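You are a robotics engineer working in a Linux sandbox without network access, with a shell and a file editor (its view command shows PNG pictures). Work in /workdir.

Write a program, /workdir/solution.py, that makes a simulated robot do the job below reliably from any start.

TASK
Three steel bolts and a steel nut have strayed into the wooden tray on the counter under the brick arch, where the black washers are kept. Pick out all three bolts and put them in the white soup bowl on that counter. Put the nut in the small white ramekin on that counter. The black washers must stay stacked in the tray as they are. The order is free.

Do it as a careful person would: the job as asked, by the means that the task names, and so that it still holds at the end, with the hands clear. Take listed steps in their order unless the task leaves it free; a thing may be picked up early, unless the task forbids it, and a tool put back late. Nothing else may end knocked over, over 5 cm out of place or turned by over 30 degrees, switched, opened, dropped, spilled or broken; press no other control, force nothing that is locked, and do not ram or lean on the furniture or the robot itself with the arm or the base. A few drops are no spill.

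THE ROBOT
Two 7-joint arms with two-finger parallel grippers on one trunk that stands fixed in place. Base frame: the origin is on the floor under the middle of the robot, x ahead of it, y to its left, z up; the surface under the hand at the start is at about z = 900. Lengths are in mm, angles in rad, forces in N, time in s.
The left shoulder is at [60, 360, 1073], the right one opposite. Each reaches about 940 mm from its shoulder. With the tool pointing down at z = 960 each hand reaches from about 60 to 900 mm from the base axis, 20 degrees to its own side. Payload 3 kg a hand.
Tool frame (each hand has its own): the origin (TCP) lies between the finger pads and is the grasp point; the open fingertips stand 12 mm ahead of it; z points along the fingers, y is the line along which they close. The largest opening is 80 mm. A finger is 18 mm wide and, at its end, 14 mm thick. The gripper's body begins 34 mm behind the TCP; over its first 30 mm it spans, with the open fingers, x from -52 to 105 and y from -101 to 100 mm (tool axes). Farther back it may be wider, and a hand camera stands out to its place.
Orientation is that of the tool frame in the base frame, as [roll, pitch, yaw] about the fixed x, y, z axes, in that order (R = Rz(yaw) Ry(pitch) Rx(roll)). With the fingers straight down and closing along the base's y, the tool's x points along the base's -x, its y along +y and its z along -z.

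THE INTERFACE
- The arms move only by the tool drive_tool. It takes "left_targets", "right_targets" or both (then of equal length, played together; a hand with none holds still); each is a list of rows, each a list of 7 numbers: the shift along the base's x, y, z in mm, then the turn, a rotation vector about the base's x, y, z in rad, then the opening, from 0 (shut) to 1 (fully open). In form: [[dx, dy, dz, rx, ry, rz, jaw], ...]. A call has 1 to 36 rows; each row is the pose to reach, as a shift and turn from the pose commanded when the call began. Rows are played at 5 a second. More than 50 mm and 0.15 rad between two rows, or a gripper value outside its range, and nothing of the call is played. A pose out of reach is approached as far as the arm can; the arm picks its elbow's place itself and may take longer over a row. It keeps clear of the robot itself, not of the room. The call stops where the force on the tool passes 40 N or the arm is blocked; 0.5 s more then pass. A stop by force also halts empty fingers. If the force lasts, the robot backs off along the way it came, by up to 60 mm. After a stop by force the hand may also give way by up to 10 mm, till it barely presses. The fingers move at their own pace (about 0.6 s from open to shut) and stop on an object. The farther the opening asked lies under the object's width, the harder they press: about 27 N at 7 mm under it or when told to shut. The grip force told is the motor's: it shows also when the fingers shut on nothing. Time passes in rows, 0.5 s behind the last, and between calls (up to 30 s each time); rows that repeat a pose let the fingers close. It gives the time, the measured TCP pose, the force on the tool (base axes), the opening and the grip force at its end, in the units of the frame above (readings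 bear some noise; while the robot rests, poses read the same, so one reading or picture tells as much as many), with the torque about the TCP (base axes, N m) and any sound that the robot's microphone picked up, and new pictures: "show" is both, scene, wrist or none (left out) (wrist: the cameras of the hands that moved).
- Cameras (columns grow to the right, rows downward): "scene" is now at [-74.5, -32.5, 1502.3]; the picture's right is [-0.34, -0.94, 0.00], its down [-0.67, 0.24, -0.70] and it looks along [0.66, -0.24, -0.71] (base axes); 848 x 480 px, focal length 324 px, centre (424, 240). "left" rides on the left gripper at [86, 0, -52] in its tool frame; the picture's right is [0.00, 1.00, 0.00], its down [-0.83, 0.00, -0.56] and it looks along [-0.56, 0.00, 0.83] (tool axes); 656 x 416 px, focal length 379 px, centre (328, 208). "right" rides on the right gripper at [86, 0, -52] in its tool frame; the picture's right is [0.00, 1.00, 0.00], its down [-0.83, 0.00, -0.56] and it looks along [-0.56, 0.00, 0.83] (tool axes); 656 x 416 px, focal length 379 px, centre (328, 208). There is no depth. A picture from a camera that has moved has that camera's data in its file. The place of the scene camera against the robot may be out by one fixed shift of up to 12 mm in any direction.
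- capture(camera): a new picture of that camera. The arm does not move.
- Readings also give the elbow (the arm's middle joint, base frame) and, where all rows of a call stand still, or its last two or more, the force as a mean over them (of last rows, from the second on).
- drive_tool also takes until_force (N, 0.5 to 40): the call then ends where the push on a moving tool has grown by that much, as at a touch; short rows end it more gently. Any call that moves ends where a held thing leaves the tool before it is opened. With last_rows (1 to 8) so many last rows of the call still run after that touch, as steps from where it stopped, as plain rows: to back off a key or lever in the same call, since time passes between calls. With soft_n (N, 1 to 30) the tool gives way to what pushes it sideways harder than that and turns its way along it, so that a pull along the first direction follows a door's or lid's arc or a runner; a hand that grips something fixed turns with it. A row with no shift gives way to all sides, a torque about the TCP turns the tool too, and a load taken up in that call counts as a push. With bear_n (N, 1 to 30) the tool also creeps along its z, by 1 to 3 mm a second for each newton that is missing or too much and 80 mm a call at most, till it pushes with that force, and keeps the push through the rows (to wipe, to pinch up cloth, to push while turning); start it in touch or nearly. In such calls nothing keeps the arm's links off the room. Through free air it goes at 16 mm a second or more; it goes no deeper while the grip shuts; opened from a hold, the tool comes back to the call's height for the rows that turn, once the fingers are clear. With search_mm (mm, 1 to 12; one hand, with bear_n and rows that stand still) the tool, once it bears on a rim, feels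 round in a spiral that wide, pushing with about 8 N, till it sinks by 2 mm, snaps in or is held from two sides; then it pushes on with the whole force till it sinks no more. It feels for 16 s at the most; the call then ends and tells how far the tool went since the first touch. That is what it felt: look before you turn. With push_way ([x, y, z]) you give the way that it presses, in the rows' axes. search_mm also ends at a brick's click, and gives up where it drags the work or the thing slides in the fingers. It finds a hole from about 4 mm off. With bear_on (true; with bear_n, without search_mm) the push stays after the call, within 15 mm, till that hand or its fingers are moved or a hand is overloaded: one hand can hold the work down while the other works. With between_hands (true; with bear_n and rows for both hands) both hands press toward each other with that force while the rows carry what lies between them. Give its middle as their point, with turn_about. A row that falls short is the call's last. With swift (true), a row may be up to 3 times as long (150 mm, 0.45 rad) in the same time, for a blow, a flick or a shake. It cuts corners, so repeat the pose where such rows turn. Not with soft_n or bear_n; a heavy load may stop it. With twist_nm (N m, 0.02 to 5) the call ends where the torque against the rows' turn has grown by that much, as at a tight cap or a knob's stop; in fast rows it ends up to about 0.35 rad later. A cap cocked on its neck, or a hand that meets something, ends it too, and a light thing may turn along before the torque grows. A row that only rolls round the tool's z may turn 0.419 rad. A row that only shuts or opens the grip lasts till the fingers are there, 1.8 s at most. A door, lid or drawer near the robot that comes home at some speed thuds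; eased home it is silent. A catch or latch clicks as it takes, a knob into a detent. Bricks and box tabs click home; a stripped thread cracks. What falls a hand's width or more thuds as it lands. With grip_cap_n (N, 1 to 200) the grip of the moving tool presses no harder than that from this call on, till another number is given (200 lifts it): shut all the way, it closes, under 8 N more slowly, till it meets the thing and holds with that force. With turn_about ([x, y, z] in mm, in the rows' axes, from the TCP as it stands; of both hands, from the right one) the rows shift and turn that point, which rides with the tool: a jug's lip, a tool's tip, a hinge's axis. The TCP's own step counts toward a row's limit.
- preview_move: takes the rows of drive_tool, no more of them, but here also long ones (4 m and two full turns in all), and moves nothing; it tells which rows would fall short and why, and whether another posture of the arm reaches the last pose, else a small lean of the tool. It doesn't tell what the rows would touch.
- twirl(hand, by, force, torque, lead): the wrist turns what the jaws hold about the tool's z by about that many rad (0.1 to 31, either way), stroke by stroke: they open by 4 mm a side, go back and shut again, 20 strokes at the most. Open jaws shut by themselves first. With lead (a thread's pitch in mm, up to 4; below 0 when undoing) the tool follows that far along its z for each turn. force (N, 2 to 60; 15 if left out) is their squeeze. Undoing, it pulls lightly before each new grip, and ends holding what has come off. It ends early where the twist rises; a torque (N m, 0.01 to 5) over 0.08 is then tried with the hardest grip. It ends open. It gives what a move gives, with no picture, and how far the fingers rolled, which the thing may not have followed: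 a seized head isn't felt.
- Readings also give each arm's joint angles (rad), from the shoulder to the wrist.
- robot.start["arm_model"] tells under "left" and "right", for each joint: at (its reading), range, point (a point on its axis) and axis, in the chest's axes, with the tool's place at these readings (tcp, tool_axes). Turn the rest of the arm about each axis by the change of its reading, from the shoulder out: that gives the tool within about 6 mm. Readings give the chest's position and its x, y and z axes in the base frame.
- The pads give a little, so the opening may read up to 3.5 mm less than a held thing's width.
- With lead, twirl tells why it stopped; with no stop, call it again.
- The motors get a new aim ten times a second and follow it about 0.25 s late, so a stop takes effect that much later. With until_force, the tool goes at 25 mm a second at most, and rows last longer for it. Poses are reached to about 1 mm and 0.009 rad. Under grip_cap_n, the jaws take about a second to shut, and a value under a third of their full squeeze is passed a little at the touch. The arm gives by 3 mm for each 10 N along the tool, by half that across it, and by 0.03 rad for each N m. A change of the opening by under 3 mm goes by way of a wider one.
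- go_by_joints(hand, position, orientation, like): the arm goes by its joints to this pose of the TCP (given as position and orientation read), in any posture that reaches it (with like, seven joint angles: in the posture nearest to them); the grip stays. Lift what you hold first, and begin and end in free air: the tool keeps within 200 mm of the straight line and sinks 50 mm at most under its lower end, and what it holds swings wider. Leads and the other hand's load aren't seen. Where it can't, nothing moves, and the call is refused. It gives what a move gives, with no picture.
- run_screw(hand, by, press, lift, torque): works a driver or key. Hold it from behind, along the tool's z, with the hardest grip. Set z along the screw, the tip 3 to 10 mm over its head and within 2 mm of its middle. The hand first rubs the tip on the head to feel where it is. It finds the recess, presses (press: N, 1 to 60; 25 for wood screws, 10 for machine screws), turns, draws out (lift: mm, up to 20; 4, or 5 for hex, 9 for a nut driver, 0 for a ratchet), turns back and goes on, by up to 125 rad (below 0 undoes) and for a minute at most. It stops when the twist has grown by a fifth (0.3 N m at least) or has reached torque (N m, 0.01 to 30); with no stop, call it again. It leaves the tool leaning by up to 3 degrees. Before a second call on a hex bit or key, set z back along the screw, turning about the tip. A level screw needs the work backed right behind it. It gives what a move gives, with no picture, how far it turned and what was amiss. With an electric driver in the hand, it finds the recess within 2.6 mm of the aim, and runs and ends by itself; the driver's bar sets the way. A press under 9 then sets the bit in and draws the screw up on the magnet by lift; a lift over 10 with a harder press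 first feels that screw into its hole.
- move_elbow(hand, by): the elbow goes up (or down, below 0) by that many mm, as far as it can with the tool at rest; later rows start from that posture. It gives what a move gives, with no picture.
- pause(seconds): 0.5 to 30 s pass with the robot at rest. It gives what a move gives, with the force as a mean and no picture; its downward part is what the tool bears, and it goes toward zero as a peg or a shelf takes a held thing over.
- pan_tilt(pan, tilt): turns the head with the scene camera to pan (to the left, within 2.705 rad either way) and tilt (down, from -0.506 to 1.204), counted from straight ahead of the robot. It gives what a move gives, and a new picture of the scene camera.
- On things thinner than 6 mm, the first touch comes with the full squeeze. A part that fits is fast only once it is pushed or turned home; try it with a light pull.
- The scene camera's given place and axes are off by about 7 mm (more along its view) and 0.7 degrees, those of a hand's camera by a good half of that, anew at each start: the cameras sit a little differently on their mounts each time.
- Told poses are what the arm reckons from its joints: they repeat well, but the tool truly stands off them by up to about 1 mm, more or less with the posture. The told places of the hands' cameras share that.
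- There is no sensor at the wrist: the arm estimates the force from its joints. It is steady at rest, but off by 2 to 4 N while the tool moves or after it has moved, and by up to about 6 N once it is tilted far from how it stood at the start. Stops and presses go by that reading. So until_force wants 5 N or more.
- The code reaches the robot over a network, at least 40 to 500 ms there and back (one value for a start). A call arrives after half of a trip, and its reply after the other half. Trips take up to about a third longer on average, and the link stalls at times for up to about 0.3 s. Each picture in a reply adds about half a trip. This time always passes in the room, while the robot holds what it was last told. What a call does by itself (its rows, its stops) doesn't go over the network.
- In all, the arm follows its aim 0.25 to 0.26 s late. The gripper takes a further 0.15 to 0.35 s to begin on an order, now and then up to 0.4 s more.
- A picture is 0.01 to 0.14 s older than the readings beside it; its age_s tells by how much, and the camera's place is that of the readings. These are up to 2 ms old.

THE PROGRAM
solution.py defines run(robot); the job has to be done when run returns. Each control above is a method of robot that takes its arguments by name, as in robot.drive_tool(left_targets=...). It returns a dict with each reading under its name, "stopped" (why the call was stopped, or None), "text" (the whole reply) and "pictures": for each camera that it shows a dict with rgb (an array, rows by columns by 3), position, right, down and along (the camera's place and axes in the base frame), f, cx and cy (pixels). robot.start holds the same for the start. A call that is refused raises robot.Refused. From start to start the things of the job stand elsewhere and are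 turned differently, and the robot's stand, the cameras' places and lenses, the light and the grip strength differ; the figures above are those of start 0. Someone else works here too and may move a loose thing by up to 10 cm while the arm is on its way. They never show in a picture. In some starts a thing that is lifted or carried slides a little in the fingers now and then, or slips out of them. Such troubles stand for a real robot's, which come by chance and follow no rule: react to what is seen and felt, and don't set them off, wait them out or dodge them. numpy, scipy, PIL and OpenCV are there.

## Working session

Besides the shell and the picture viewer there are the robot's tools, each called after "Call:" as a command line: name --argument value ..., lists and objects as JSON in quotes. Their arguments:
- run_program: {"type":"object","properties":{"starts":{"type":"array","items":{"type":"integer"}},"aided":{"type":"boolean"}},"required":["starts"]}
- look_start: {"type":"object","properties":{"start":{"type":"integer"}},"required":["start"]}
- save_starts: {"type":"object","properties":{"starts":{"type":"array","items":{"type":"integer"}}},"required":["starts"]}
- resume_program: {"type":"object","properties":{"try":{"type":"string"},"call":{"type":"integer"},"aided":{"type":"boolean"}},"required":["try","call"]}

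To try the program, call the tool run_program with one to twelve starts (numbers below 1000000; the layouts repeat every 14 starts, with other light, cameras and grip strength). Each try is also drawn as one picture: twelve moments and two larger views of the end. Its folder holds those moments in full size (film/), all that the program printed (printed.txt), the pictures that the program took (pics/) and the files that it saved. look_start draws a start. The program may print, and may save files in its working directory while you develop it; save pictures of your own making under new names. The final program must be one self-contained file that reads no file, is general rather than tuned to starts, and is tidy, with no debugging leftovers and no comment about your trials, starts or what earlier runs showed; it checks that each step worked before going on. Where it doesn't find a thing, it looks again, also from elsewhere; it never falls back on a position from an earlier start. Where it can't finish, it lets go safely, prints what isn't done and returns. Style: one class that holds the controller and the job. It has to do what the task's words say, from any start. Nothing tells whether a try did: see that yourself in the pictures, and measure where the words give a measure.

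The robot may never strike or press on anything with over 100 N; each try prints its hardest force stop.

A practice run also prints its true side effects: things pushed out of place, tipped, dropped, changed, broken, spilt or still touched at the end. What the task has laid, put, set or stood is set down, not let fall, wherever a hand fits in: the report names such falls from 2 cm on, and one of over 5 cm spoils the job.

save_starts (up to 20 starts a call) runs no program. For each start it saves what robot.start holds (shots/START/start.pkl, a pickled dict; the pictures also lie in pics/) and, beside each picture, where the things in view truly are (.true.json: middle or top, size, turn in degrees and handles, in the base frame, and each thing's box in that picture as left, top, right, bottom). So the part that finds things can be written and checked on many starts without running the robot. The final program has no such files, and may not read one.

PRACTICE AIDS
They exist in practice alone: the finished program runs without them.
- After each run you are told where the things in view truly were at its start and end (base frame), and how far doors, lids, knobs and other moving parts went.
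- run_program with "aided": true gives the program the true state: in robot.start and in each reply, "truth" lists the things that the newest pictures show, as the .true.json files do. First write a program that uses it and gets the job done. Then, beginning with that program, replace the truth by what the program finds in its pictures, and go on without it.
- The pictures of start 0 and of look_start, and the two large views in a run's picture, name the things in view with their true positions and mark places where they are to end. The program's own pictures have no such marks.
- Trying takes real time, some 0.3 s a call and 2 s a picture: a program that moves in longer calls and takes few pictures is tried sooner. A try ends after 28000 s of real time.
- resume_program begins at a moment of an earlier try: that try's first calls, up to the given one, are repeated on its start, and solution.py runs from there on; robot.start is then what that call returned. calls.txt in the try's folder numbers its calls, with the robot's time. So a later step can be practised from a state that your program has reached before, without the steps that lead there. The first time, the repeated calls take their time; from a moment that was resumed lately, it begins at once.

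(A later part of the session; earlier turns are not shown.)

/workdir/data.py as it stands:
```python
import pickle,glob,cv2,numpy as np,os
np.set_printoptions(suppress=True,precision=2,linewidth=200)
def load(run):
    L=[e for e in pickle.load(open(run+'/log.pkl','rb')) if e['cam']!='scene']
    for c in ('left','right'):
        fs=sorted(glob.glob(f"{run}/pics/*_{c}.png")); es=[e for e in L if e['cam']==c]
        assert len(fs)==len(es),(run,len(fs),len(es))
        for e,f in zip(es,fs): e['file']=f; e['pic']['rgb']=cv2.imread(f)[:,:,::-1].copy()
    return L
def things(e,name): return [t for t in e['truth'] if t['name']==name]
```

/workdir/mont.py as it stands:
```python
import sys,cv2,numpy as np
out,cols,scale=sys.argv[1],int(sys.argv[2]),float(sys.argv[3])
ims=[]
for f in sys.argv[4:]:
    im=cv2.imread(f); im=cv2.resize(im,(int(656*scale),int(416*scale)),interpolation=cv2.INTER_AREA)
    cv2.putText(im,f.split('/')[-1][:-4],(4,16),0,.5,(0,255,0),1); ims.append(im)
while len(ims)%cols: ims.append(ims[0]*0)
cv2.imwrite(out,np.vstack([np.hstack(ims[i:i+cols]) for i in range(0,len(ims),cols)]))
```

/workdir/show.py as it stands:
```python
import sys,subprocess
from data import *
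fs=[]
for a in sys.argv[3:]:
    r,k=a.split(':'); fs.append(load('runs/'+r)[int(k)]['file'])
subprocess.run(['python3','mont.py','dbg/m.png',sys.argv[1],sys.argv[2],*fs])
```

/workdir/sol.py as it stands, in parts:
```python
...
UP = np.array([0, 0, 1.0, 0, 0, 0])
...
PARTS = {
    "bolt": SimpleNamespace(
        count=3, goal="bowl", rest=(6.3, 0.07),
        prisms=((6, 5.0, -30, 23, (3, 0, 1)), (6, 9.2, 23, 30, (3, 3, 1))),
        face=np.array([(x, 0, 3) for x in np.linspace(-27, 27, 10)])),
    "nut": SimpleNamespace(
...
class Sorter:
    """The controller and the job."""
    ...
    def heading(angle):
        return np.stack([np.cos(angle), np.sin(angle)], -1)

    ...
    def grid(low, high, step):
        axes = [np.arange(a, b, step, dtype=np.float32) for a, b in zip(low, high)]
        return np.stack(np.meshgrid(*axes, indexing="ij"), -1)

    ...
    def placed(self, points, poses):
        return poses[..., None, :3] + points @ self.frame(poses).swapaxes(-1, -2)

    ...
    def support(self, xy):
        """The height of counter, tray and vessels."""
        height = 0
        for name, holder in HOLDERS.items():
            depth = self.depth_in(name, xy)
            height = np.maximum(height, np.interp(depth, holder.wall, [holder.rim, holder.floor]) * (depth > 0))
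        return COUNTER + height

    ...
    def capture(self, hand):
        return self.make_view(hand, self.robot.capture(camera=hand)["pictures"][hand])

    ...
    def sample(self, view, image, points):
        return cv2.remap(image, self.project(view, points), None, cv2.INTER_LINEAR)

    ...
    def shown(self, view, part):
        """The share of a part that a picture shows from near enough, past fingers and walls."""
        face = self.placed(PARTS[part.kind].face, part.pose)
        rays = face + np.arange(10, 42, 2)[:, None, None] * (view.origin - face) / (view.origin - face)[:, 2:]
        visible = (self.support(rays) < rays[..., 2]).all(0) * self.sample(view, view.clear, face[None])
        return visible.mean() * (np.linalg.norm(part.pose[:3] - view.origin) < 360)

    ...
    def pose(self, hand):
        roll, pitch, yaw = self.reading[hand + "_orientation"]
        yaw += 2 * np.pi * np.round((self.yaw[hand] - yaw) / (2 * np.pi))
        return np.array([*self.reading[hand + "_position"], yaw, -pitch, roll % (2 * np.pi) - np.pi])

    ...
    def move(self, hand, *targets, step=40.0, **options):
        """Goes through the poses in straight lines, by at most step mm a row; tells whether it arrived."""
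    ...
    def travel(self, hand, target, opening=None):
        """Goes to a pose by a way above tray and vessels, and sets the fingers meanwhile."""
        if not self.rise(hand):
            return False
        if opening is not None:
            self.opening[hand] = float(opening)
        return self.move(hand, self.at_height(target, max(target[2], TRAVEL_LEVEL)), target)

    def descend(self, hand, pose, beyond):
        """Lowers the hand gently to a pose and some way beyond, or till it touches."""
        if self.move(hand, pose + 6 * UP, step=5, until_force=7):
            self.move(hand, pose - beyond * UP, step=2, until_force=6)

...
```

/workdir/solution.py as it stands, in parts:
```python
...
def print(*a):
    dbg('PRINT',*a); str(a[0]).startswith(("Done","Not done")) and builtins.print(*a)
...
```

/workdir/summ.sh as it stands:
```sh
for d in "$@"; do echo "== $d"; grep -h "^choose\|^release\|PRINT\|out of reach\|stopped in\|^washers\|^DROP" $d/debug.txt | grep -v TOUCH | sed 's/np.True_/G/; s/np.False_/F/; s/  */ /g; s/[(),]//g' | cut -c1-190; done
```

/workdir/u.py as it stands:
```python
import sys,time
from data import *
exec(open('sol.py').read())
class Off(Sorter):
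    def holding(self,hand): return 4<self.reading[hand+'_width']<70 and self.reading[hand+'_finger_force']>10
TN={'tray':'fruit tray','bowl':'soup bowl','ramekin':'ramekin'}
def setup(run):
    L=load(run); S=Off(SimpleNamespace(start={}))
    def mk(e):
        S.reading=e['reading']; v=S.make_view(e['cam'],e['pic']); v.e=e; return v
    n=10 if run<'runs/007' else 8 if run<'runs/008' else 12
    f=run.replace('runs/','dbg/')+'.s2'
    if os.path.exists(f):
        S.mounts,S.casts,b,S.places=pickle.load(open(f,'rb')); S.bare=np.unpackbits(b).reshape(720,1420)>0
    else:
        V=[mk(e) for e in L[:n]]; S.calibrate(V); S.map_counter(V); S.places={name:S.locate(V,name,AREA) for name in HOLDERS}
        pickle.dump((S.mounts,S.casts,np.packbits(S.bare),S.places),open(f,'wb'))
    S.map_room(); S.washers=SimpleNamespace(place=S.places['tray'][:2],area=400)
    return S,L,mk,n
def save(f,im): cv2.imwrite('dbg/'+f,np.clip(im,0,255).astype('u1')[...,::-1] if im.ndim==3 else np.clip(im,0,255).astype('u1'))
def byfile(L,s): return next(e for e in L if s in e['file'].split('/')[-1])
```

```bash
cd /workdir && cp sol.py solution.py; for s in 42 43 47 50 55; do bash summ.sh runs/013_start$s | grep -v "^washers\|No safe\|^release" | cut -c1-135 | awk '{k=substr($0,1,14)} k!=p{print} {p=k}' | head -32; done
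```

```text
== runs/013_start42
choose bolt [782.23 34.94 912.3 -0. 0.07 0. ] 'right' [784.83 34.94 921.55 -0.  0.2  0. ] 36 7.4 G 5.0
DROP bolt [ 786. -155.] [-121 18 -180]
PRINT The bolt slipped out of the fingers.
PRINT Looking for a bolt.
choose bolt [ 891.79 -199.93 922.5 -2.65 -1.15 0.69] 'right' [ 891.1  -199.51 928.19 -2.65 -0.3  0.1 ] 36 20.4 G 2.5
PRINT The fingers did not get the bolt or not it alone; looking again.
PRINT Looking for a bolt.
choose bolt [701.96 35.77 912.3 0.01 0.07 0. ] 'right' [705.95 35.8  920.  0.01 0.  0. ] 36 1.3 G 4.2
DROP bolt [ 760. -116.] [-82 -23 -221]
PRINT The bolt slipped out of the fingers.
choose bolt [747.25 -91.64 906.3 0.01 0.07 0. ] 'right' [751.24 -91.61 916.  0.01 0.  0. ] 26 11.3 G 2.7
DROP bolt [805. 99.] [34 -237 -436]
PRINT The bolt slipped out of the fingers.
choose bolt [799.81 127.96 912.3 0.33 0.07 0. ] 'right' [792.85 125.61 922.85 0.33 0.5  0. ] 36 22.9 G 3.7
choose nut [702.02 156.32 911. -0.01 1.57 0. ] 'right' [700.81 155.64 921.55 0.51 0.2  0. ] 47.0 13.1 G 5.8
PRINT Looking for a bolt.
PRINT Not done: a bolt was not seen in the bowl.
== runs/013_start43
choose bolt [832.05 34.05 912.3 -0. 0.07 0. ] 'right' [832.69 34.05 922.85 -0.  0.5  0. ] 36 18.4 G 4.2
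PRINT The bolt slipped out of the fingers.
choose bolt [829.2 44.22 912.3 6.21 0.07 0. ] 'right' [829.83 44.17 922.85 -0.07 0.5  0. ] 36 18.5 G 3.7
choose bolt [751.58 36.34 912.3 0. 0.07 0. ] 'right' [754.87 36.36 920.84 0.  0.1  0. ] 36 4.2 G 3.6
PRINT The fingers did not get the bolt or not it alone; looking again.
PRINT Looking for a bolt.
choose bolt [824.47 -15.85 912.3 6.19 0.07 0. ] None 2.0
PRINT Looking for a bolt.
choose bolt [824.31 -15.86 912.3 6.17 0.07 0. ] None 2.0
PRINT Looking for a bolt.
choose bolt [824.55 -15.65 912.3 6.18 0.07 0. ] None 2.2
DROP bolt [657. 133.] [-41 -386 -580]
PRINT The bolt slipped out of the fingers.
choose bolt [652.86 139.24 906.3 -0.01 0.07 0. ] 'right' [656.15 139.22 914.84 -0.01 0.1  0. ] 36 4.2 G 3.3
choose nut [752.16 156.23 911. -0.1 1.57 0. ] 'right' [751.78 156.05 922.56 0.43 0.4  0. ] 47.0 19.0 G 6.5
DROP nut [656. -78.] [-65 -219 -379]
PRINT The nut slipped out of the fingers.
choose nut [651.8 -56.82 905. -0.05 1.57 0. ] 'right' [651.8  -56.82 914.  0.48 0.  0. ] 47.0 7.0 G 6.2
PRINT Looking for a bolt.
choose bolt [824.16 -15.87 911.94 -0.11 0.04 0. ] None 1.9
PRINT Looking for a bolt.
choose bolt [825.05 -15.35 913.67 -0.09 0.09 0.1 ] None 2.0
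PRINT Looking for a bolt.
choose bolt [824.92 -15.59 912.41 -0.1 0.09 0.01] None 1.2
PRINT Looking for a bolt.
choose bolt [824.73 -15.65 912.46 -0.11 0.08 0.06] None 1.8
PRINT Looking for a bolt.
choose bolt [824.58 -15.85 914.01 -0.1 0.05 -0.03] None 1.7
PRINT Looking for a bolt.
choose bolt [824.57 -15.76 912.01 -0.08 0.07 0.05] None 2.2
PRINT Looking for a bolt.
== runs/013_start47
choose bolt [651.74 35.18 912.3 -0. 0.07 0. ] 'right' [655.73 35.18 920.  -0.  0.  0. ] 36 1.3 G 4.8
DROP bolt [ 604. -200.] [-165 -118 -168]
PRINT The bolt slipped out of the fingers.
choose bolt [ 592.94 -237.09 906.3 5.89 0.07 0. ] 'right' [ 596.62 -238.63 916.  -0.4  0.  0. ] 36 8.1 G 5.1
PRINT The bowl is not seen where it was; looking for it.
choose bolt [731.49 34.9 912.3 0. 0.07 0. ] 'right' [735.48 34.92 920.  0.  0.  0. ] 36 1.3 G 3.3
DROP bolt [ 674. -205.] [-169 -168 -104]
PRINT The bolt slipped out of the fingers.
choose bolt [ 669.08 -173.94 906.3 0.62 0.07 0. ] 'right' [ 672.9  -171.23 914.84 0.62 -0.1  0. ] 36 7.4 G 4.1
choose nut [651.44 155.08 911. -0.01 1.57 0. ] 'right' [651.44 155.08 920.  0.52 0.  0. ] 47.0 7.0 G 5.9
DROP nut [676. -50.] [-14 -319 -222]
PRINT The nut slipped out of the fingers.
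PRINT Looking for a nut.
choose nut [666.67 -32.31 939.91 -0.79 1.54 -0.4 ] 'right' [666.67 -32.31 939.91 0.38 0.  0. ] 47.32385417564786 1.7 F 6.3
choose bolt [731.62 154.96 912.3 -0. 0.07 0. ] 'right' [732.88 154.96 922.56 -0.  0.4  0. ] 36 14.6 G 3.9
DROP bolt [775. -84.] [-49 -318 -159]
PRINT The bolt slipped out of the fingers.
PRINT Looking for a bolt.
choose bolt [765.84 -30.59 912.3 2.01 0.07 0. ] 'right' [773.14 -46.19 916.56 -1.13 0.4  0. ] 36 14.3 G 4.9
PRINT The fingers did not get the bolt or not it alone; looking again.
PRINT Looking for a bolt.
choose bolt [768.49 -49.08 923.87 2.28 0.8 0.05] 'right' [773.46 -54.91 915.26 -0.86 0.1  0. ] 36 7.6 F RELAY 2.9
PRINT The fingers did not get the bolt or not it alone; looking again.
PRINT Looking for a bolt.
choose bolt [769.1 -49.34 924.15 2.28 0.77 -0. ] 'right' [778.94 -60.7  914.84 -0.86 -0.1  0. ] 36 15.1 G 3.4
PRINT Done: the bolts and the nut are in their vessels.
== runs/013_start50
choose bolt [652.63 84.93 912.3 0.01 0.07 0. ] 'left' [656.62 84.99 920.  0.01 0.  0. ] 36 1.3 G 6.6
DROP bolt [662. -76.] [-92 68 -174]
PRINT The bolt slipped out of the fingers.
choose bolt [732.09 84.66 912.3 0. 0.07 0. ] 'left' [736.08 84.68 920.  0.  0.  0. ] 36 1.3 G 4.9
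DROP bolt [712. 19.] [4 -40 -280]
PRINT The bolt slipped out of the fingers.
choose bolt [716.11 37.92 912.3 -0.04 0.07 0. ] 'left' [716.11 37.92 920.  1.53 0.  0. ] 80.0 30.2 G 5.6
choose nut [652.67 203.98 911. -0.01 1.57 0. ] 'right' [651.46 203.3  921.55 0.52 0.2  0. ] 47.0 13.1 G 5.6
PRINT The nut does not lie as planned for; starting over.
PRINT Looking for a nut.
choose nut [655.02 121.62 911. -0.01 1.57 0. ] 'right' [655.02 121.62 920.  0.51 0.  0. ] 47.0 7.0 G 4.6
DROP nut [642. 102.] [43 -110 -346]
PRINT The nut slipped out of the fingers.
choose nut [634.96 92.34 911. -0.03 1.57 0. ] 'right' [637.16 93.53 920.  0.5  0.  0. ] 47.0 8.9 G 6.0
choose bolt [732.34 204.47 912.3 0. 0.07 0. ] 'left' [736.33 204.49 920.  0.  0.  0. ] 36 1.3 G 6.3
DROP bolt [704. -19.] [-35 -2 -240]
PRINT The bolt slipped out of the fingers.
PRINT Looking for a bolt.
PRINT Done: the bolts and the nut are in their vessels.
== runs/013_start55
choose bolt [702.52 35.7 912.3 -0.01 0.07 0. ] 'left' [706.51 35.67 920.  -0.01 0.  0. ] 36 1.3 G 6.7
PRINT The bolt does not lie as planned for; starting over.
PRINT Looking for a bolt.
choose bolt [685.78 -6.2 912.3 6.18 0.07 0. ] None 2.0
PRINT Looking for a bolt.
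choose bolt [685.81 -6.39 912.3 6.18 0.07 0. ] None 2.0
PRINT Looking for a bolt.
choose bolt [685.69 -6.38 912.3 6.17 0.07 0. ] None 1.9
choose bolt [781.87 35.49 912.3 -0.01 0.07 0. ] 'left' [785.16 35.46 920.84 -0.01 0.1  0. ] 36 4.2 G 6.2
DROP bolt [ 629. -154.] [-123 63 -199]
PRINT The bolt slipped out of the fingers.
choose nut [702.94 155.19 911. -0.04 1.57 0. ] 'right' [701.71 154.54 921.55 0.49 0.2  0. ] 47.0 13.0 G 7.1
DROP nut [635. 81.] [-13 -157 -434]
PRINT The nut slipped out of the fingers.
PRINT Looking for a nut.
choose nut [629.77 48.61 910.07 2.18 0.02 -0.03] 'right' [626.79 47.48 914.84 0.36 0.1  0. ] 19.732214690540495 16.6 G 3.8
choose bolt [780.26 155.37 912.3 0.01 0.07 0. ] 'left' [784.25 155.4  920.  0.01 0.  0. ] 36 1.3 G 5.0
DROP bolt [616. 86.] [-32 -161 -439]
PRINT The bolt slipped out of the fingers.
choose bolt [577. 145.2 906.3 1.08 0.07 0. ] 'left' [578.87 148.73 914.  1.08 0.  0. ] 36 3.4 G 6.0
choose bolt [683.95 -6.59 912.3 6.18 0.07 0. ] None 2.0
PRINT Looking for a bolt.
choose bolt [685.32 -6.54 911.12 -0.11 0.06 -0. ] None 2.1
PRINT Looking for a bolt.
choose bolt [685.6 -6.71 911.97 -0.11 0.07 0.01] None 1.9
PRINT Looking for a bolt.
choose bolt [685.75 -6.55 912.33 -0.1 0.05 -0.02] None 2.0
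PRINT Looking for a bolt.
choose bolt [685.75 -6.32 912.5 -0.11 0.05 0.05] None 1.2
PRINT Looking for a bolt.
choose bolt [685.74 -6.47 912.56 -0.11 0.04 0.06] None 1.9
```

```bash
cd /workdir && sed 's/  */ /g' runs/013_start55/debug.txt | grep -B7 -m1 "None" | cut -c1-170; cat > drag_t.py <<'EOF'
def run(robot):
    np.set_printoptions(suppress=True,precision=2)
    s=Sorter(robot); s.yaw={'left':0.,'right':0.}; h='left'
    s.reading=robot.pause(seconds=.5)
    def truth():
        s.travel(h,np.array([700,60,1090,0,.45,0]),80)
        T=robot.capture(camera=h)['truth']
        print([(t['name'][:6],t['centre'],t['yaw']) for t in T if t['name'] in('bolt','nut','fruit tray')])
    def drag(x,y,z,yaw,d,N=5):
        p=np.array([x,y,z+12,yaw,0,0.])
        s.travel(h,p+35*UP,3); s.descend(h,p,8)
        print('touch',s.pose(h),s.reading[h+'_ft_force'],s.reading['stopped'])
        q=s.pose(h)
        ok=s.move(h,q+[*d,0,0,0,0],step=3,bear_n=N)
        print('drag',ok,s.pose(h),s.reading[h+'_ft_force'],s.reading['stopped'])
        truth()
    truth()
    drag(695,-9,917,1.47,(0,30))
    drag(808,35,922,1.57,(0,-25))
    drag(702,155,916,1.57,(0,25))
    drag(782,155,917,0,(-25,0))
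EOF
cat sol.py drag_t.py > solution.py
```

```text
 sight bolt [782. 36. 912.] 0.78 True
 sight bolt [783. 155. 912.] 0.85 True
 sight nut [703. 156. 911.] 0.91 True
 sight bolt [783. 155. 912.] 0.85 False
 sight bolt [782. 36. 912.] 0.78 False
 sight bolt [686. -6. 912.] 0.78 True
parts [28] 3.2s ('b', '', ([686, -6, 912]), (6.18), ([0.8, 0.8])) ('b', '', ([782, 36, 912]), (-0.01), ([0.2, 0.8])) ('b', '', ([783, 155, 912]), (-0.01), ([0.6, 0.4])) (
choose bolt [685.78 -6.2 912.3 6.18 0.07 0. ] None 2.0
```

Call:
resume_program --try "runs/013_start55" --call 28 --aided true

```text
start 55: the program ran to its end; ended at 147 s after 30 calls; force stops 0; side effects: none; picture: runs/014_start55/film.png
truly, at the start (base frame, mm): bolt middle [782.0, 155.0, 912.0], turned 180.0 degrees; soup bowl middle [612.0, -156.0, 924.0], turned -12.0 degrees; bolt middle [702.0, 35.0, 912.0], turned 180.0 degrees; bolt middle [782.0, 35.0, 912.0], turned 180.0 degrees; nut middle [702.0, 155.0, 911.0], turned -180.0 degrees; ramekin middle [623.0, -404.0, 925.0], turned 130.0 degrees; tap washer middle [742.0, 95.0, 909.0], turned -180.0 degrees; tap washer middle [742.0, 95.0, 915.0], turned 180.0 degrees; tap washer middle [742.0, 95.0, 921.0], turned 180.0 degrees; batter jug middle [659.0, 402.0, 955.0], turned 150.0 degrees; fruit tray middle [742.0, 95.0, 917.0], turned -180.0 degrees; wafer iron switch middle [860.0, 332.0, 927.0], turned to -11.0 degrees (shut -11.0, open 11.0); wafer iron lid middle [986.0, 320.0, 977.0], turned to -0.0 degrees (shut 0.0, open 92.0)
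truly, at the end (base frame, mm): bolt middle [758.0, 155.0, 912.0], turned 180.0 degrees; soup bowl middle [612.0, -156.0, 924.0], turned -12.0 degrees; bolt middle [684.0, 23.0, 912.0], turned 174.0 degrees; bolt middle [781.0, 35.0, 912.0], turned 180.0 degrees; nut middle [702.0, 179.0, 911.0], turned -180.0 degrees; ramekin middle [623.0, -404.0, 925.0], turned 130.0 degrees; tap washer middle [742.0, 95.0, 921.0], turned 180.0 degrees; fruit tray middle [742.0, 95.0, 917.0], turned 180.0 degrees; wafer iron switch middle [860.0, 332.0, 927.0], turned to -11.0 degrees (shut -11.0, open 11.0); batter jug middle [659.0, 402.0, 955.0], turned 150.0 degrees; floury clay dish middle [1010.0, -40.0, 912.0], turned -180.0 degrees; wafer iron lid middle [986.0, 320.0, 977.0], turned to -0.0 degrees (shut 0.0, open 92.0); wafer iron middle [990.0, 320.0, 930.0], turned -90.0 degrees
truly, parts that move: wafer iron switch turns from -11 (shut) to 11 (open) degrees: -11 at the start, -11 to -11 on the way, -11 at the end; wafer iron lid turns from 0 (shut) to 92 (open) degrees: -0 at the start, -0 to -0 on the way, -0 at the end; blender dial turns from 0 (shut) to 100 (open) degrees: 0 at the start, 0 to 0 on the way, 0 at the end; air fryer heat knob turns from 0 (shut) to 150 (open) degrees: 0 at the start, 0 to 0 on the way, 0 at the end
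[('bolt', [782.0, 155.0, 912.0], -180.0), ('bolt', [685.0, -7.0, 912.0], 174.0), ('bolt', [782.0, 35.0, 912.0], -180.0), ('nut', [702.0, 155.0, 911.0], -180.0), ('fruit ', [742.0, 95.0, 917.0], -180.0)]
touch [695.5   -8.8  933.7    1.47  -0.01  -0.01] [-0.9, 1.9, 0.9] stopped in row 5 (left hand): the force on the tool changed by as much as was asked; the commanded pose now lies on the row's line, as far along as the tool got
drag True [695.5   20.4  933.6    1.47  -0.    -0.  ] [-1.5, -2.8, 4.5] None
[('bolt', [782.0, 155.0, 912.0], 180.0), ('bolt', [684.0, 23.0, 912.0], 174.0), ('bolt', [782.0, 35.0, 912.0], 180.0), ('nut', [702.0, 155.0, 911.0], 180.0), ('fruit ', [742.0, 95.0, 917.0], 180.0)]
touch [794.1   40.5  971.1    1.57  -0.01  -0.  ] [-1.1, 2.2, 2.0] None
drag False [792.6   36.4  968.9    1.57  -0.01  -0.  ] [-0.5, 2.4, 0.9] None
[('bolt', [782.0, 155.0, 912.0], 180.0), ('bolt', [684.0, 23.0, 912.0], 174.0), ('bolt', [782.0, 35.0, 912.0], 180.0), ('nut', [702.0, 155.0, 911.0], 180.0), ('fruit ', [742.0, 95.0, 917.0], 180.0)]
touch [702.1  154.7  928.     1.57   0.     0.  ] [-1.0, 1.3, 0.7] stopped in row 6 (left hand): the force on the tool changed by as much as was asked; the commanded pose now lies on the row's line, as far along as the tool got
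drag True [702.   179.   928.1    1.57  -0.01  -0.01] [-1.2, -3.3, 5.7] None
[('bolt', [782.0, 155.0, 912.0], 180.0), ('bolt', [684.0, 23.0, 912.0], 174.0), ('bolt', [782.0, 35.0, 912.0], 180.0), ('nut', [702.0, 179.0, 911.0], -180.0), ('fruit ', [742.0, 95.0, 917.0], 180.0)]
touch [781.8 154.9 929.1   0.    0.   -0. ] [-0.6, 1.3, 1.0] stopped in row 7 (left hand): the force on the tool changed by as much as was asked; the commanded pose now lies on the row's line, as far along as the tool got
drag True [757.8 154.5 929.    0.    0.    0. ] [1.0, 1.7, 4.5] None
[('bolt', [758.0, 155.0, 912.0], 180.0), ('bolt', [684.0, 23.0, 912.0], 174.0), ('bolt', [781.0, 35.0, 912.0], 180.0), ('nut', [702.0, 179.0, 911.0], -180.0), ('fruit ', [742.0, 95.0, 917.0], 180.0)]
```

```bash
cd /workdir && cp sol.py solution.py; sed 's/  */ /g' runs/013_start50/debug.txt | grep -A200 "DROP bolt .704" | grep -v "holder\|^ \[" | cut -c1-250 | head -60; python3 - <<'EOF'
from data import *
for r in ('013_start50','013_start42'):
    L=load('runs/'+r)
    print([(i,e['n']) for i,e in enumerate(L)][12:])
EOF
```

```text
DROP bolt [704. -19.] [-35, -2, -240]
PRINT The bolt slipped out of the fingers.
 sight bolt [657. -71. 911.] 0.77 True
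 sight bolt [660. -88. 914.] 0.69 True
 sight bolt [657. -71. 911.] 0.77 False
 sight bolt [659. -89. 911.] 0.71 False
parts [109] 3.3s ('b', 'LOST', ([700, -18, 906]), (-0.25), ([23.4, -3.3])) ('b', '', ([657, -71, 911]), (0.02), ([ 1.2, -0.2])) ('b', '', ([660, -88, 914]), (-0.21), ([1. , 0.8]))
PRINT Looking for a bolt.
 sight bolt [657. -71. 911.] 0.69 True
 sight bolt [660. -88. 914.] 0.60 True
 sight bolt [657. -71. 911.] 0.69 False
 sight bolt [659. -89. 911.] 0.61 False
 sight bolt [700. -18. 906.] 0.45 False
 sight bolt [ 723. -162. 906.] 0.44 False
 sight bolt [699. -23. 906.] 0.44 False
parts [111] 3.2s ('b', 'LOST', ([700, -18, 906]), (-0.25), ([23.4, -3.3])) ('b', '', ([657, -71, 911]), (0.03), ([1. , 0.1])) ('b', '', ([660, -88, 914]), (-0.19), ([0.7, 0.7]))
 sight bolt [657. -71. 911.] 0.75 True
 sight bolt [660. -89. 914.] 0.69 True
 sight bolt [657. -71. 911.] 0.75 False
 sight bolt [657. -71. 911.] 0.74 False
 sight bolt [659. -89. 911.] 0.71 False
parts [113] 3.6s ('b', 'LOST', ([700, -18, 906]), (-0.25), ([23.4, -3.3])) ('b', '', ([657, -71, 911]), (0.01), ([1., 0.])) ('b', '', ([660, -89, 914]), (-0.2), ([1.3, 0.3]))
 sight bolt [656. -71. 911.] 0.60 True
 sight bolt [659. -87. 914.] 0.78 True
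 sight bolt [676. -15. 906.] 0.81 False
 sight bolt [676. -15. 906.] 0.81 False
 sight bolt [676. -15. 906.] 0.80 False
 sight bolt [658. -89. 911.] 0.76 False
 sight bolt [656. -71. 911.] 0.60 False
 sight bolt [660. -83. 911.] 0.59 False
parts [115] 3.4s ('b', 'LOST', ([700, -18, 906]), (-0.25), ([23.4, -3.3])) ('b', '', ([656, -71, 911]), (0.0), ([0.1, 0. ])) ('b', '', ([659, -87, 914]), (-0.2), ([-0.3, 1.8]))
 sight bolt [659. -89. 911.] [-0.21 0.05 0.02] 0.65 False
 sight bolt [659. -89. 911.] [-0.22 0.05 0.07] 0.64 False
 sight bolt [659. -89. 912.] [-0.24 0.03 0.05] 0.63 False
 sight bolt [656. -71. 911.] [0.02 0.06 0.04] 0.62 False
 sight bolt [658. -89. 910.] [-0.24 0.06 0.17] 0.61 False
 sight bolt [678. -15. 906.] 0.83 False
parts [117] 3.7s ('b', 'LOST', ([700, -18, 906]), (-0.25), ([23.4, -3.3]))
 sight bolt [678. -15. 906.] 0.71 False
parts [119] 2.8s ('b', 'LOST', ([700, -18, 906]), (-0.25), ([23.4, -3.3]))
 sight bolt [738. -76. 906.] 0.43 False
parts [121] 3.0s ('b', 'LOST', ([700, -18, 906]), (-0.25), ([23.4, -3.3]))
 sight bolt [678. -15. 906.] 0.58 False
 sight bolt [657. -62. 911.] 0.48 True
parts [123] 3.0s ('b', '', ([657, -62, 911]), (-0.01), ([1.2, 8.9])) ('b', '', ([656, -71, 911]), (0.0), ([0.1, 0. ]))
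 sight bolt [657. -71. 911.] 0.77 False
 sight bolt [657. -71. 911.] 0.78 True
 sight bolt [659. -89. 914.] 0.70 True
 sight bolt [657. -71. 911.] 0.78 False
 sight bolt [657. -71. 911.] 0.78 False
 sight bolt [659. -89. 911.] 0.72 False
 sight bolt [659. -89. 911.] 0.72 False
 sight bolt [666. 8. 906.] 0.46 False
parts [125] 3.3s ('b', 'LOST', ([657, -62, 911]), (-0.01), ([1.2, 8.9])) ('b', '', ([657, -71, 911]), (0.01), ([ 0.8, -0.1])) ('b', '', ([659, -89, 914]), (-0.2), ([ 0.1, -0.4]))
 sight nut [ 602. -292. 909.] 0.95 True
parts [127] 3.3s ('b', 'LOST', ([657, -62, 911]), (-0.01), ([1.2, 8.9])) ('n', '', ([ 602, -292, 909]), (-0.21), ([0.7, 0.2]))
PRINT Looking for a bolt.
 sight bolt [657. -71. 911.] 0.74 True
 sight bolt [659. -89. 914.] 0.75 True
 sight bolt [659. -90. 911.] 0.76 False
[(12, 23), (13, 25), (14, 34), (15, 36), (16, 45), (17, 47), (18, 55), (19, 62), (20, 66), (21, 69), (22, 71), (23, 80), (24, 82), (25, 90), (26, 97), (27, 100), (28, 109), (29, 111), (30, 113), (31, 115), (32, 117), (33, 119), (34, 121), (35, 123), (36, 125), (37, 127), (38, 129), (39, 131), (40, 133), (41, 135), (42, 137), (43, 139), (44, 141)]
[(12, 23), (13, 26), (14, 35), (15, 37), (16, 39), (17, 41), (18, 43), (19, 45), (20, 47), (21, 49), (22, 51), (23, 53), (24, 55), (25, 57), (26, 59), (27, 61), (28, 63), (29, 65), (30, 67), (31, 69), (32, 71), (33, 73), (34, 75), (35, 77), (36, 80), (37, 90), (38, 92), (39, 94), (40, 96), (41, 98), (42, 100), (43, 102), (44, 104), (45, 106), (46, 108), (47, 110), (48, 112), (49, 114), (50, 116), (51, 118), (52, 120), (53, 129), (54, 131), (55, 139), (56, 146), (57, 148), (58, 157), (59, 159), (60, 167), (61, 174), (62, 176), (63, 185), (64, 192), (65, 194), (66, 196), (67, 198), (68, 200), (69, 202), (70, 204), (71, 206), (72, 208), (73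, 210), (74, 212), (75, 214), (76, 216), (77, 218), (78, 220), (79, 222), (80, 224), (81, 226), (82, 228)]
```

```bash
cd /workdir && sed 's/  */ /g' runs/013_start50/debug.txt | grep -A400 "^parts .129" | grep "True\|^parts\|PRINT" | cut -c1-250 | tail -12; python3 show.py 3 0.75 013_start50:29 013_start50:31 013_start50:35 013_start42:15 013_start42:21 013_start42:22
```

```text
 sight bolt [656. -69. 911.] 0.58 True
 sight bolt [658. -88. 914.] 0.69 True
parts [133] 3.3s ('b', 'LOST', ([657, -62, 911]), (-0.01), ([1.2, 8.9])) ('b', '', ([656, -69, 911]), (0.04), ([0.3, 2.1])) ('b', '', ([658, -88, 914]), (-0.22), ([-0.7, 1.4]))
parts [135] 2.1s ('b', 'LOST', ([657, -62, 911]), (-0.01), ([1.2, 8.9]))
parts [137] 2.7s ('b', 'LOST', ([657, -62, 911]), (-0.01), ([1.2, 8.9]))
 sight bolt [656. -72. 911.] 0.61 True
 sight bolt [656. -59. 911.] 0.49 True
parts [139] 2.0s ('b', '', ([656, -59, 911]), (6.42), ([-0.4, 11.9])) ('b', '', ([656, -72, 911]), (0.07), ([ 0.4, -1.2]))
 sight bolt [658. -61. 911.] 0.51 True
 sight bolt [657. -71. 911.] 0.63 True
parts [141] 0.1s ('b', '', ([658, -61, 911]), (6.35), ([2.1, 9.7])) ('b', '', ([657, -71, 911]), (0.01), ([1.2, 0.1]))
PRINT Done: the bolts and the nut are in their vessels.
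```

View /workdir/dbg/m.png

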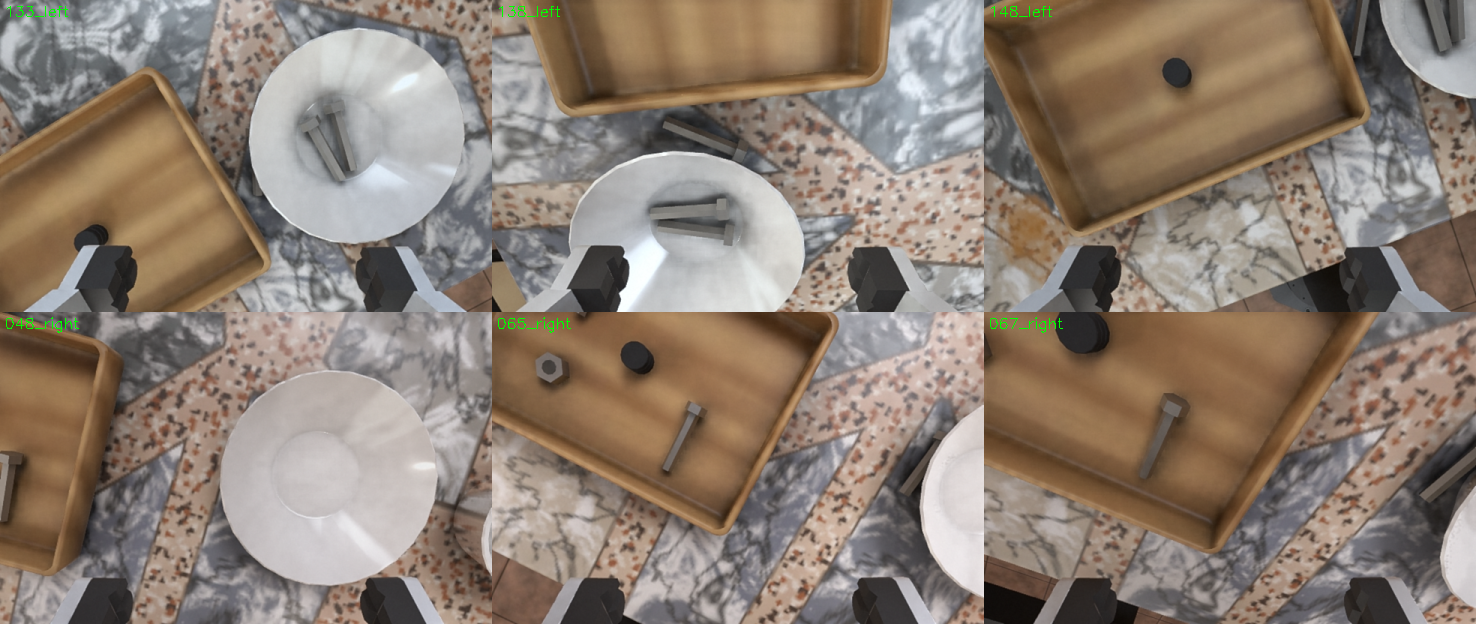

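```bash
cd /workdir && cat > t13.py <<'EOF'
from u import *
import glob
np.set_printoptions(suppress=True,precision=2,linewidth=200)
R={'bolt':[],'nut':[]};G=[]
for r in sorted(glob.glob('runs/00[89]*')+glob.glob('runs/01[13]*')):
    S,L,mk,n=setup(r); lo={'bolt':[],'nut':[]}; g=[]
    for e in L[n:]:
        T=e['truth'] or []; v=None
        for kind,ves in (('bolt','soup bowl'),('nut','ramekin')):
            V=[t for t in T if t['name']==ves]
            if not V: continue
            c=np.array(V[0]['centre'])
            P=[t for t in T if t['name']==kind and np.hypot(*(np.array(t['centre'])-c)[:2])<35 and t['centre'][2]<925]
            for t in P:
                v=v or mk(e)
                pose=np.array([*t['centre'],np.radians(t['yaw']),PARTS[kind].rest[1],0]); p=SimpleNamespace(kind=kind,pose=pose)
                S.places[PARTS[kind].goal]=np.array([*c[:2],0])
                if S.shown(v,p)<.85: continue
                def dark(pose):
                    face=S.placed(PARTS[kind].face,pose)[None]
                    xy=S.grid(c[:2]-35,c[:2]+36,3.); pts=np.dstack([xy,S.support(xy)])
                    return np.percentile(S.sample(v,v.tone,pts),75)-np.median(S.sample(v,v.tone,face))
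                lo[kind].append(dark(pose))
                if kind=='bolt':
                    for s in(-10,10):
                        q=pose.copy(); q[:2]+=s*S.heading(q[3]+np.pi/2)
                        if len(P)==1: g.append(dark(q))
    print(r[5:],*['%s %d min %.2f med %.2f'%(k,len(x),min(x),np.median(x)) for k,x in lo.items() if x], 'ghost max %.2f'%max(g) if g else '')
EOF
python3 t13.py;  sed 's/  */ /g' runs/013_start47/debug.txt | grep -A12 "choose bolt .*768.49" | cut -c1-160
```

```text
008_start0 bolt 11 min 0.11 med 0.39 nut 3 min 0.08 med 0.12 ghost max 0.20
008_start5 bolt 10 min 0.00 med 0.15 nut 2 min 0.12 med 0.15 ghost max 0.25
009_start29 bolt 10 min 0.15 med 0.27 nut 2 min 0.03 med 0.09 ghost max 0.22
009_start30 bolt 9 min 0.04 med 0.26 nut 2 min 0.29 med 0.31 ghost max 0.22
009_start31 bolt 1 min 0.60 med 0.60 nut 2 min -0.01 med 0.04 ghost max 0.40
009_start32 bolt 9 min 0.12 med 0.22 nut 2 min 0.20 med 0.24 ghost max 0.40
009_start34 bolt 11 min 0.00 med 0.12 nut 3 min 0.13 med 0.14 ghost max 0.23
009_start35 bolt 10 min 0.16 med 0.32 nut 2 min -0.02 med -0.02 ghost max 0.36
009_start36 bolt 11 min -0.01 med 0.06 nut 2 min 0.07 med 0.12 ghost max 0.22
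009_start37 bolt 9 min 0.28 med 0.37 nut 2 min 0.14 med 0.18 ghost max 0.23
011_start30 bolt 12 min -0.03 med 0.11 nut 4 min 0.31 med 0.32 ghost max 0.24
011_start31 bolt 11 min 0.11 med 0.16 nut 2 min 0.00 med 0.00 ghost max 0.41
011_start32 bolt 11 min 0.16 med 0.31 nut 2 min 0.26 med 0.29 ghost max 0.45
011_start34 bolt 11 min 0.01 med 0.21 nut 3 min -0.05 med 0.09 ghost max 0.71
011_start38 bolt 16 min -0.25 med 0.04 nut 2 min -0.22 med -0.19 ghost max 0.19
011_start41 bolt 23 min 0.07 med 0.41 ghost max 0.39
013_start42 bolt 23 min 0.03 med 0.33 nut 8 min -0.30 med 0.15 ghost max 0.20
013_start43 bolt 6 min 0.22 med 0.42 nut 2 min -0.04 med -0.02 ghost max 0.28
013_start47 bolt 9 min 0.07 med 0.23 nut 6 min 0.05 med 0.18 ghost max 0.19
013_start49 bolt 12 min 0.11 med 0.29 nut 2 min 0.03 med 0.04 ghost max 0.70
013_start50 bolt 23 min 0.00 med 0.25 nut 2 min 0.08 med 0.11 ghost max 0.68
013_start55 bolt 19 min 0.07 med 0.42 nut 2 min 0.23 med 0.26 ghost max 0.40
choose bolt [768.49 -49.08 923.87 2.28 0.8 0.05] ('right', ([773.46, -54.91, 915.26, -0.86, 0.1 , 0. ]), 36, (7.6), np.False_) RELAY 2.9
 [187 t=670.4] l 19 [519.7, 540.0, 1260.7] [3.14, -0.199, 0.499] [0.9, -0.1, -0.5] 80.0 0.0 
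 [188 t=675.0] r 19 [773.4, -54.8, 959.9] [3.141, -0.102, -0.864] [-1.6, 1.5, 0.0] 35.9 0.1 
 sight bolt [769. -49. 924.] 0.69 True
parts [189] 0.1s ('b', '', ([769, -49, 924]), (2.29), ([-0.1, -0.1]))
 [190 t=676.9] r 2 [773.7, -54.6, 950.6] [3.141, -0.102, -0.864] [-0.9, 1.1, 0.2] 35.9 0.0 
 [191 t=678.3] r 7 [774.3, -54.6, 948.2] [3.141, -0.102, -0.864] [-0.4, 0.4, 1.5] 35.9 0.1 stopped in row 3 (right hand): TOUCH
PRINT The fingers did not get the bolt, or not it alone; looking again.
PRINT Looking for a bolt.
 [192 t=679.6] r 3 [773.5, -55.0, 975.6] [3.141, -0.102, -0.864] [-0.8, 1.3, -0.8] 35.9 0.1 
 [193 t=683.6] r 16 [728.8, -66.9, 1070.2] [-3.141, -0.496, 0.414] [0.7, 2.1, 0.2] 80.0 0.0 
 holder tray [692. 96. 0.] fit 0.72 seen 0.43 [0. 1.]
 sight bolt [769. -49. 924.] 0.65 True
```

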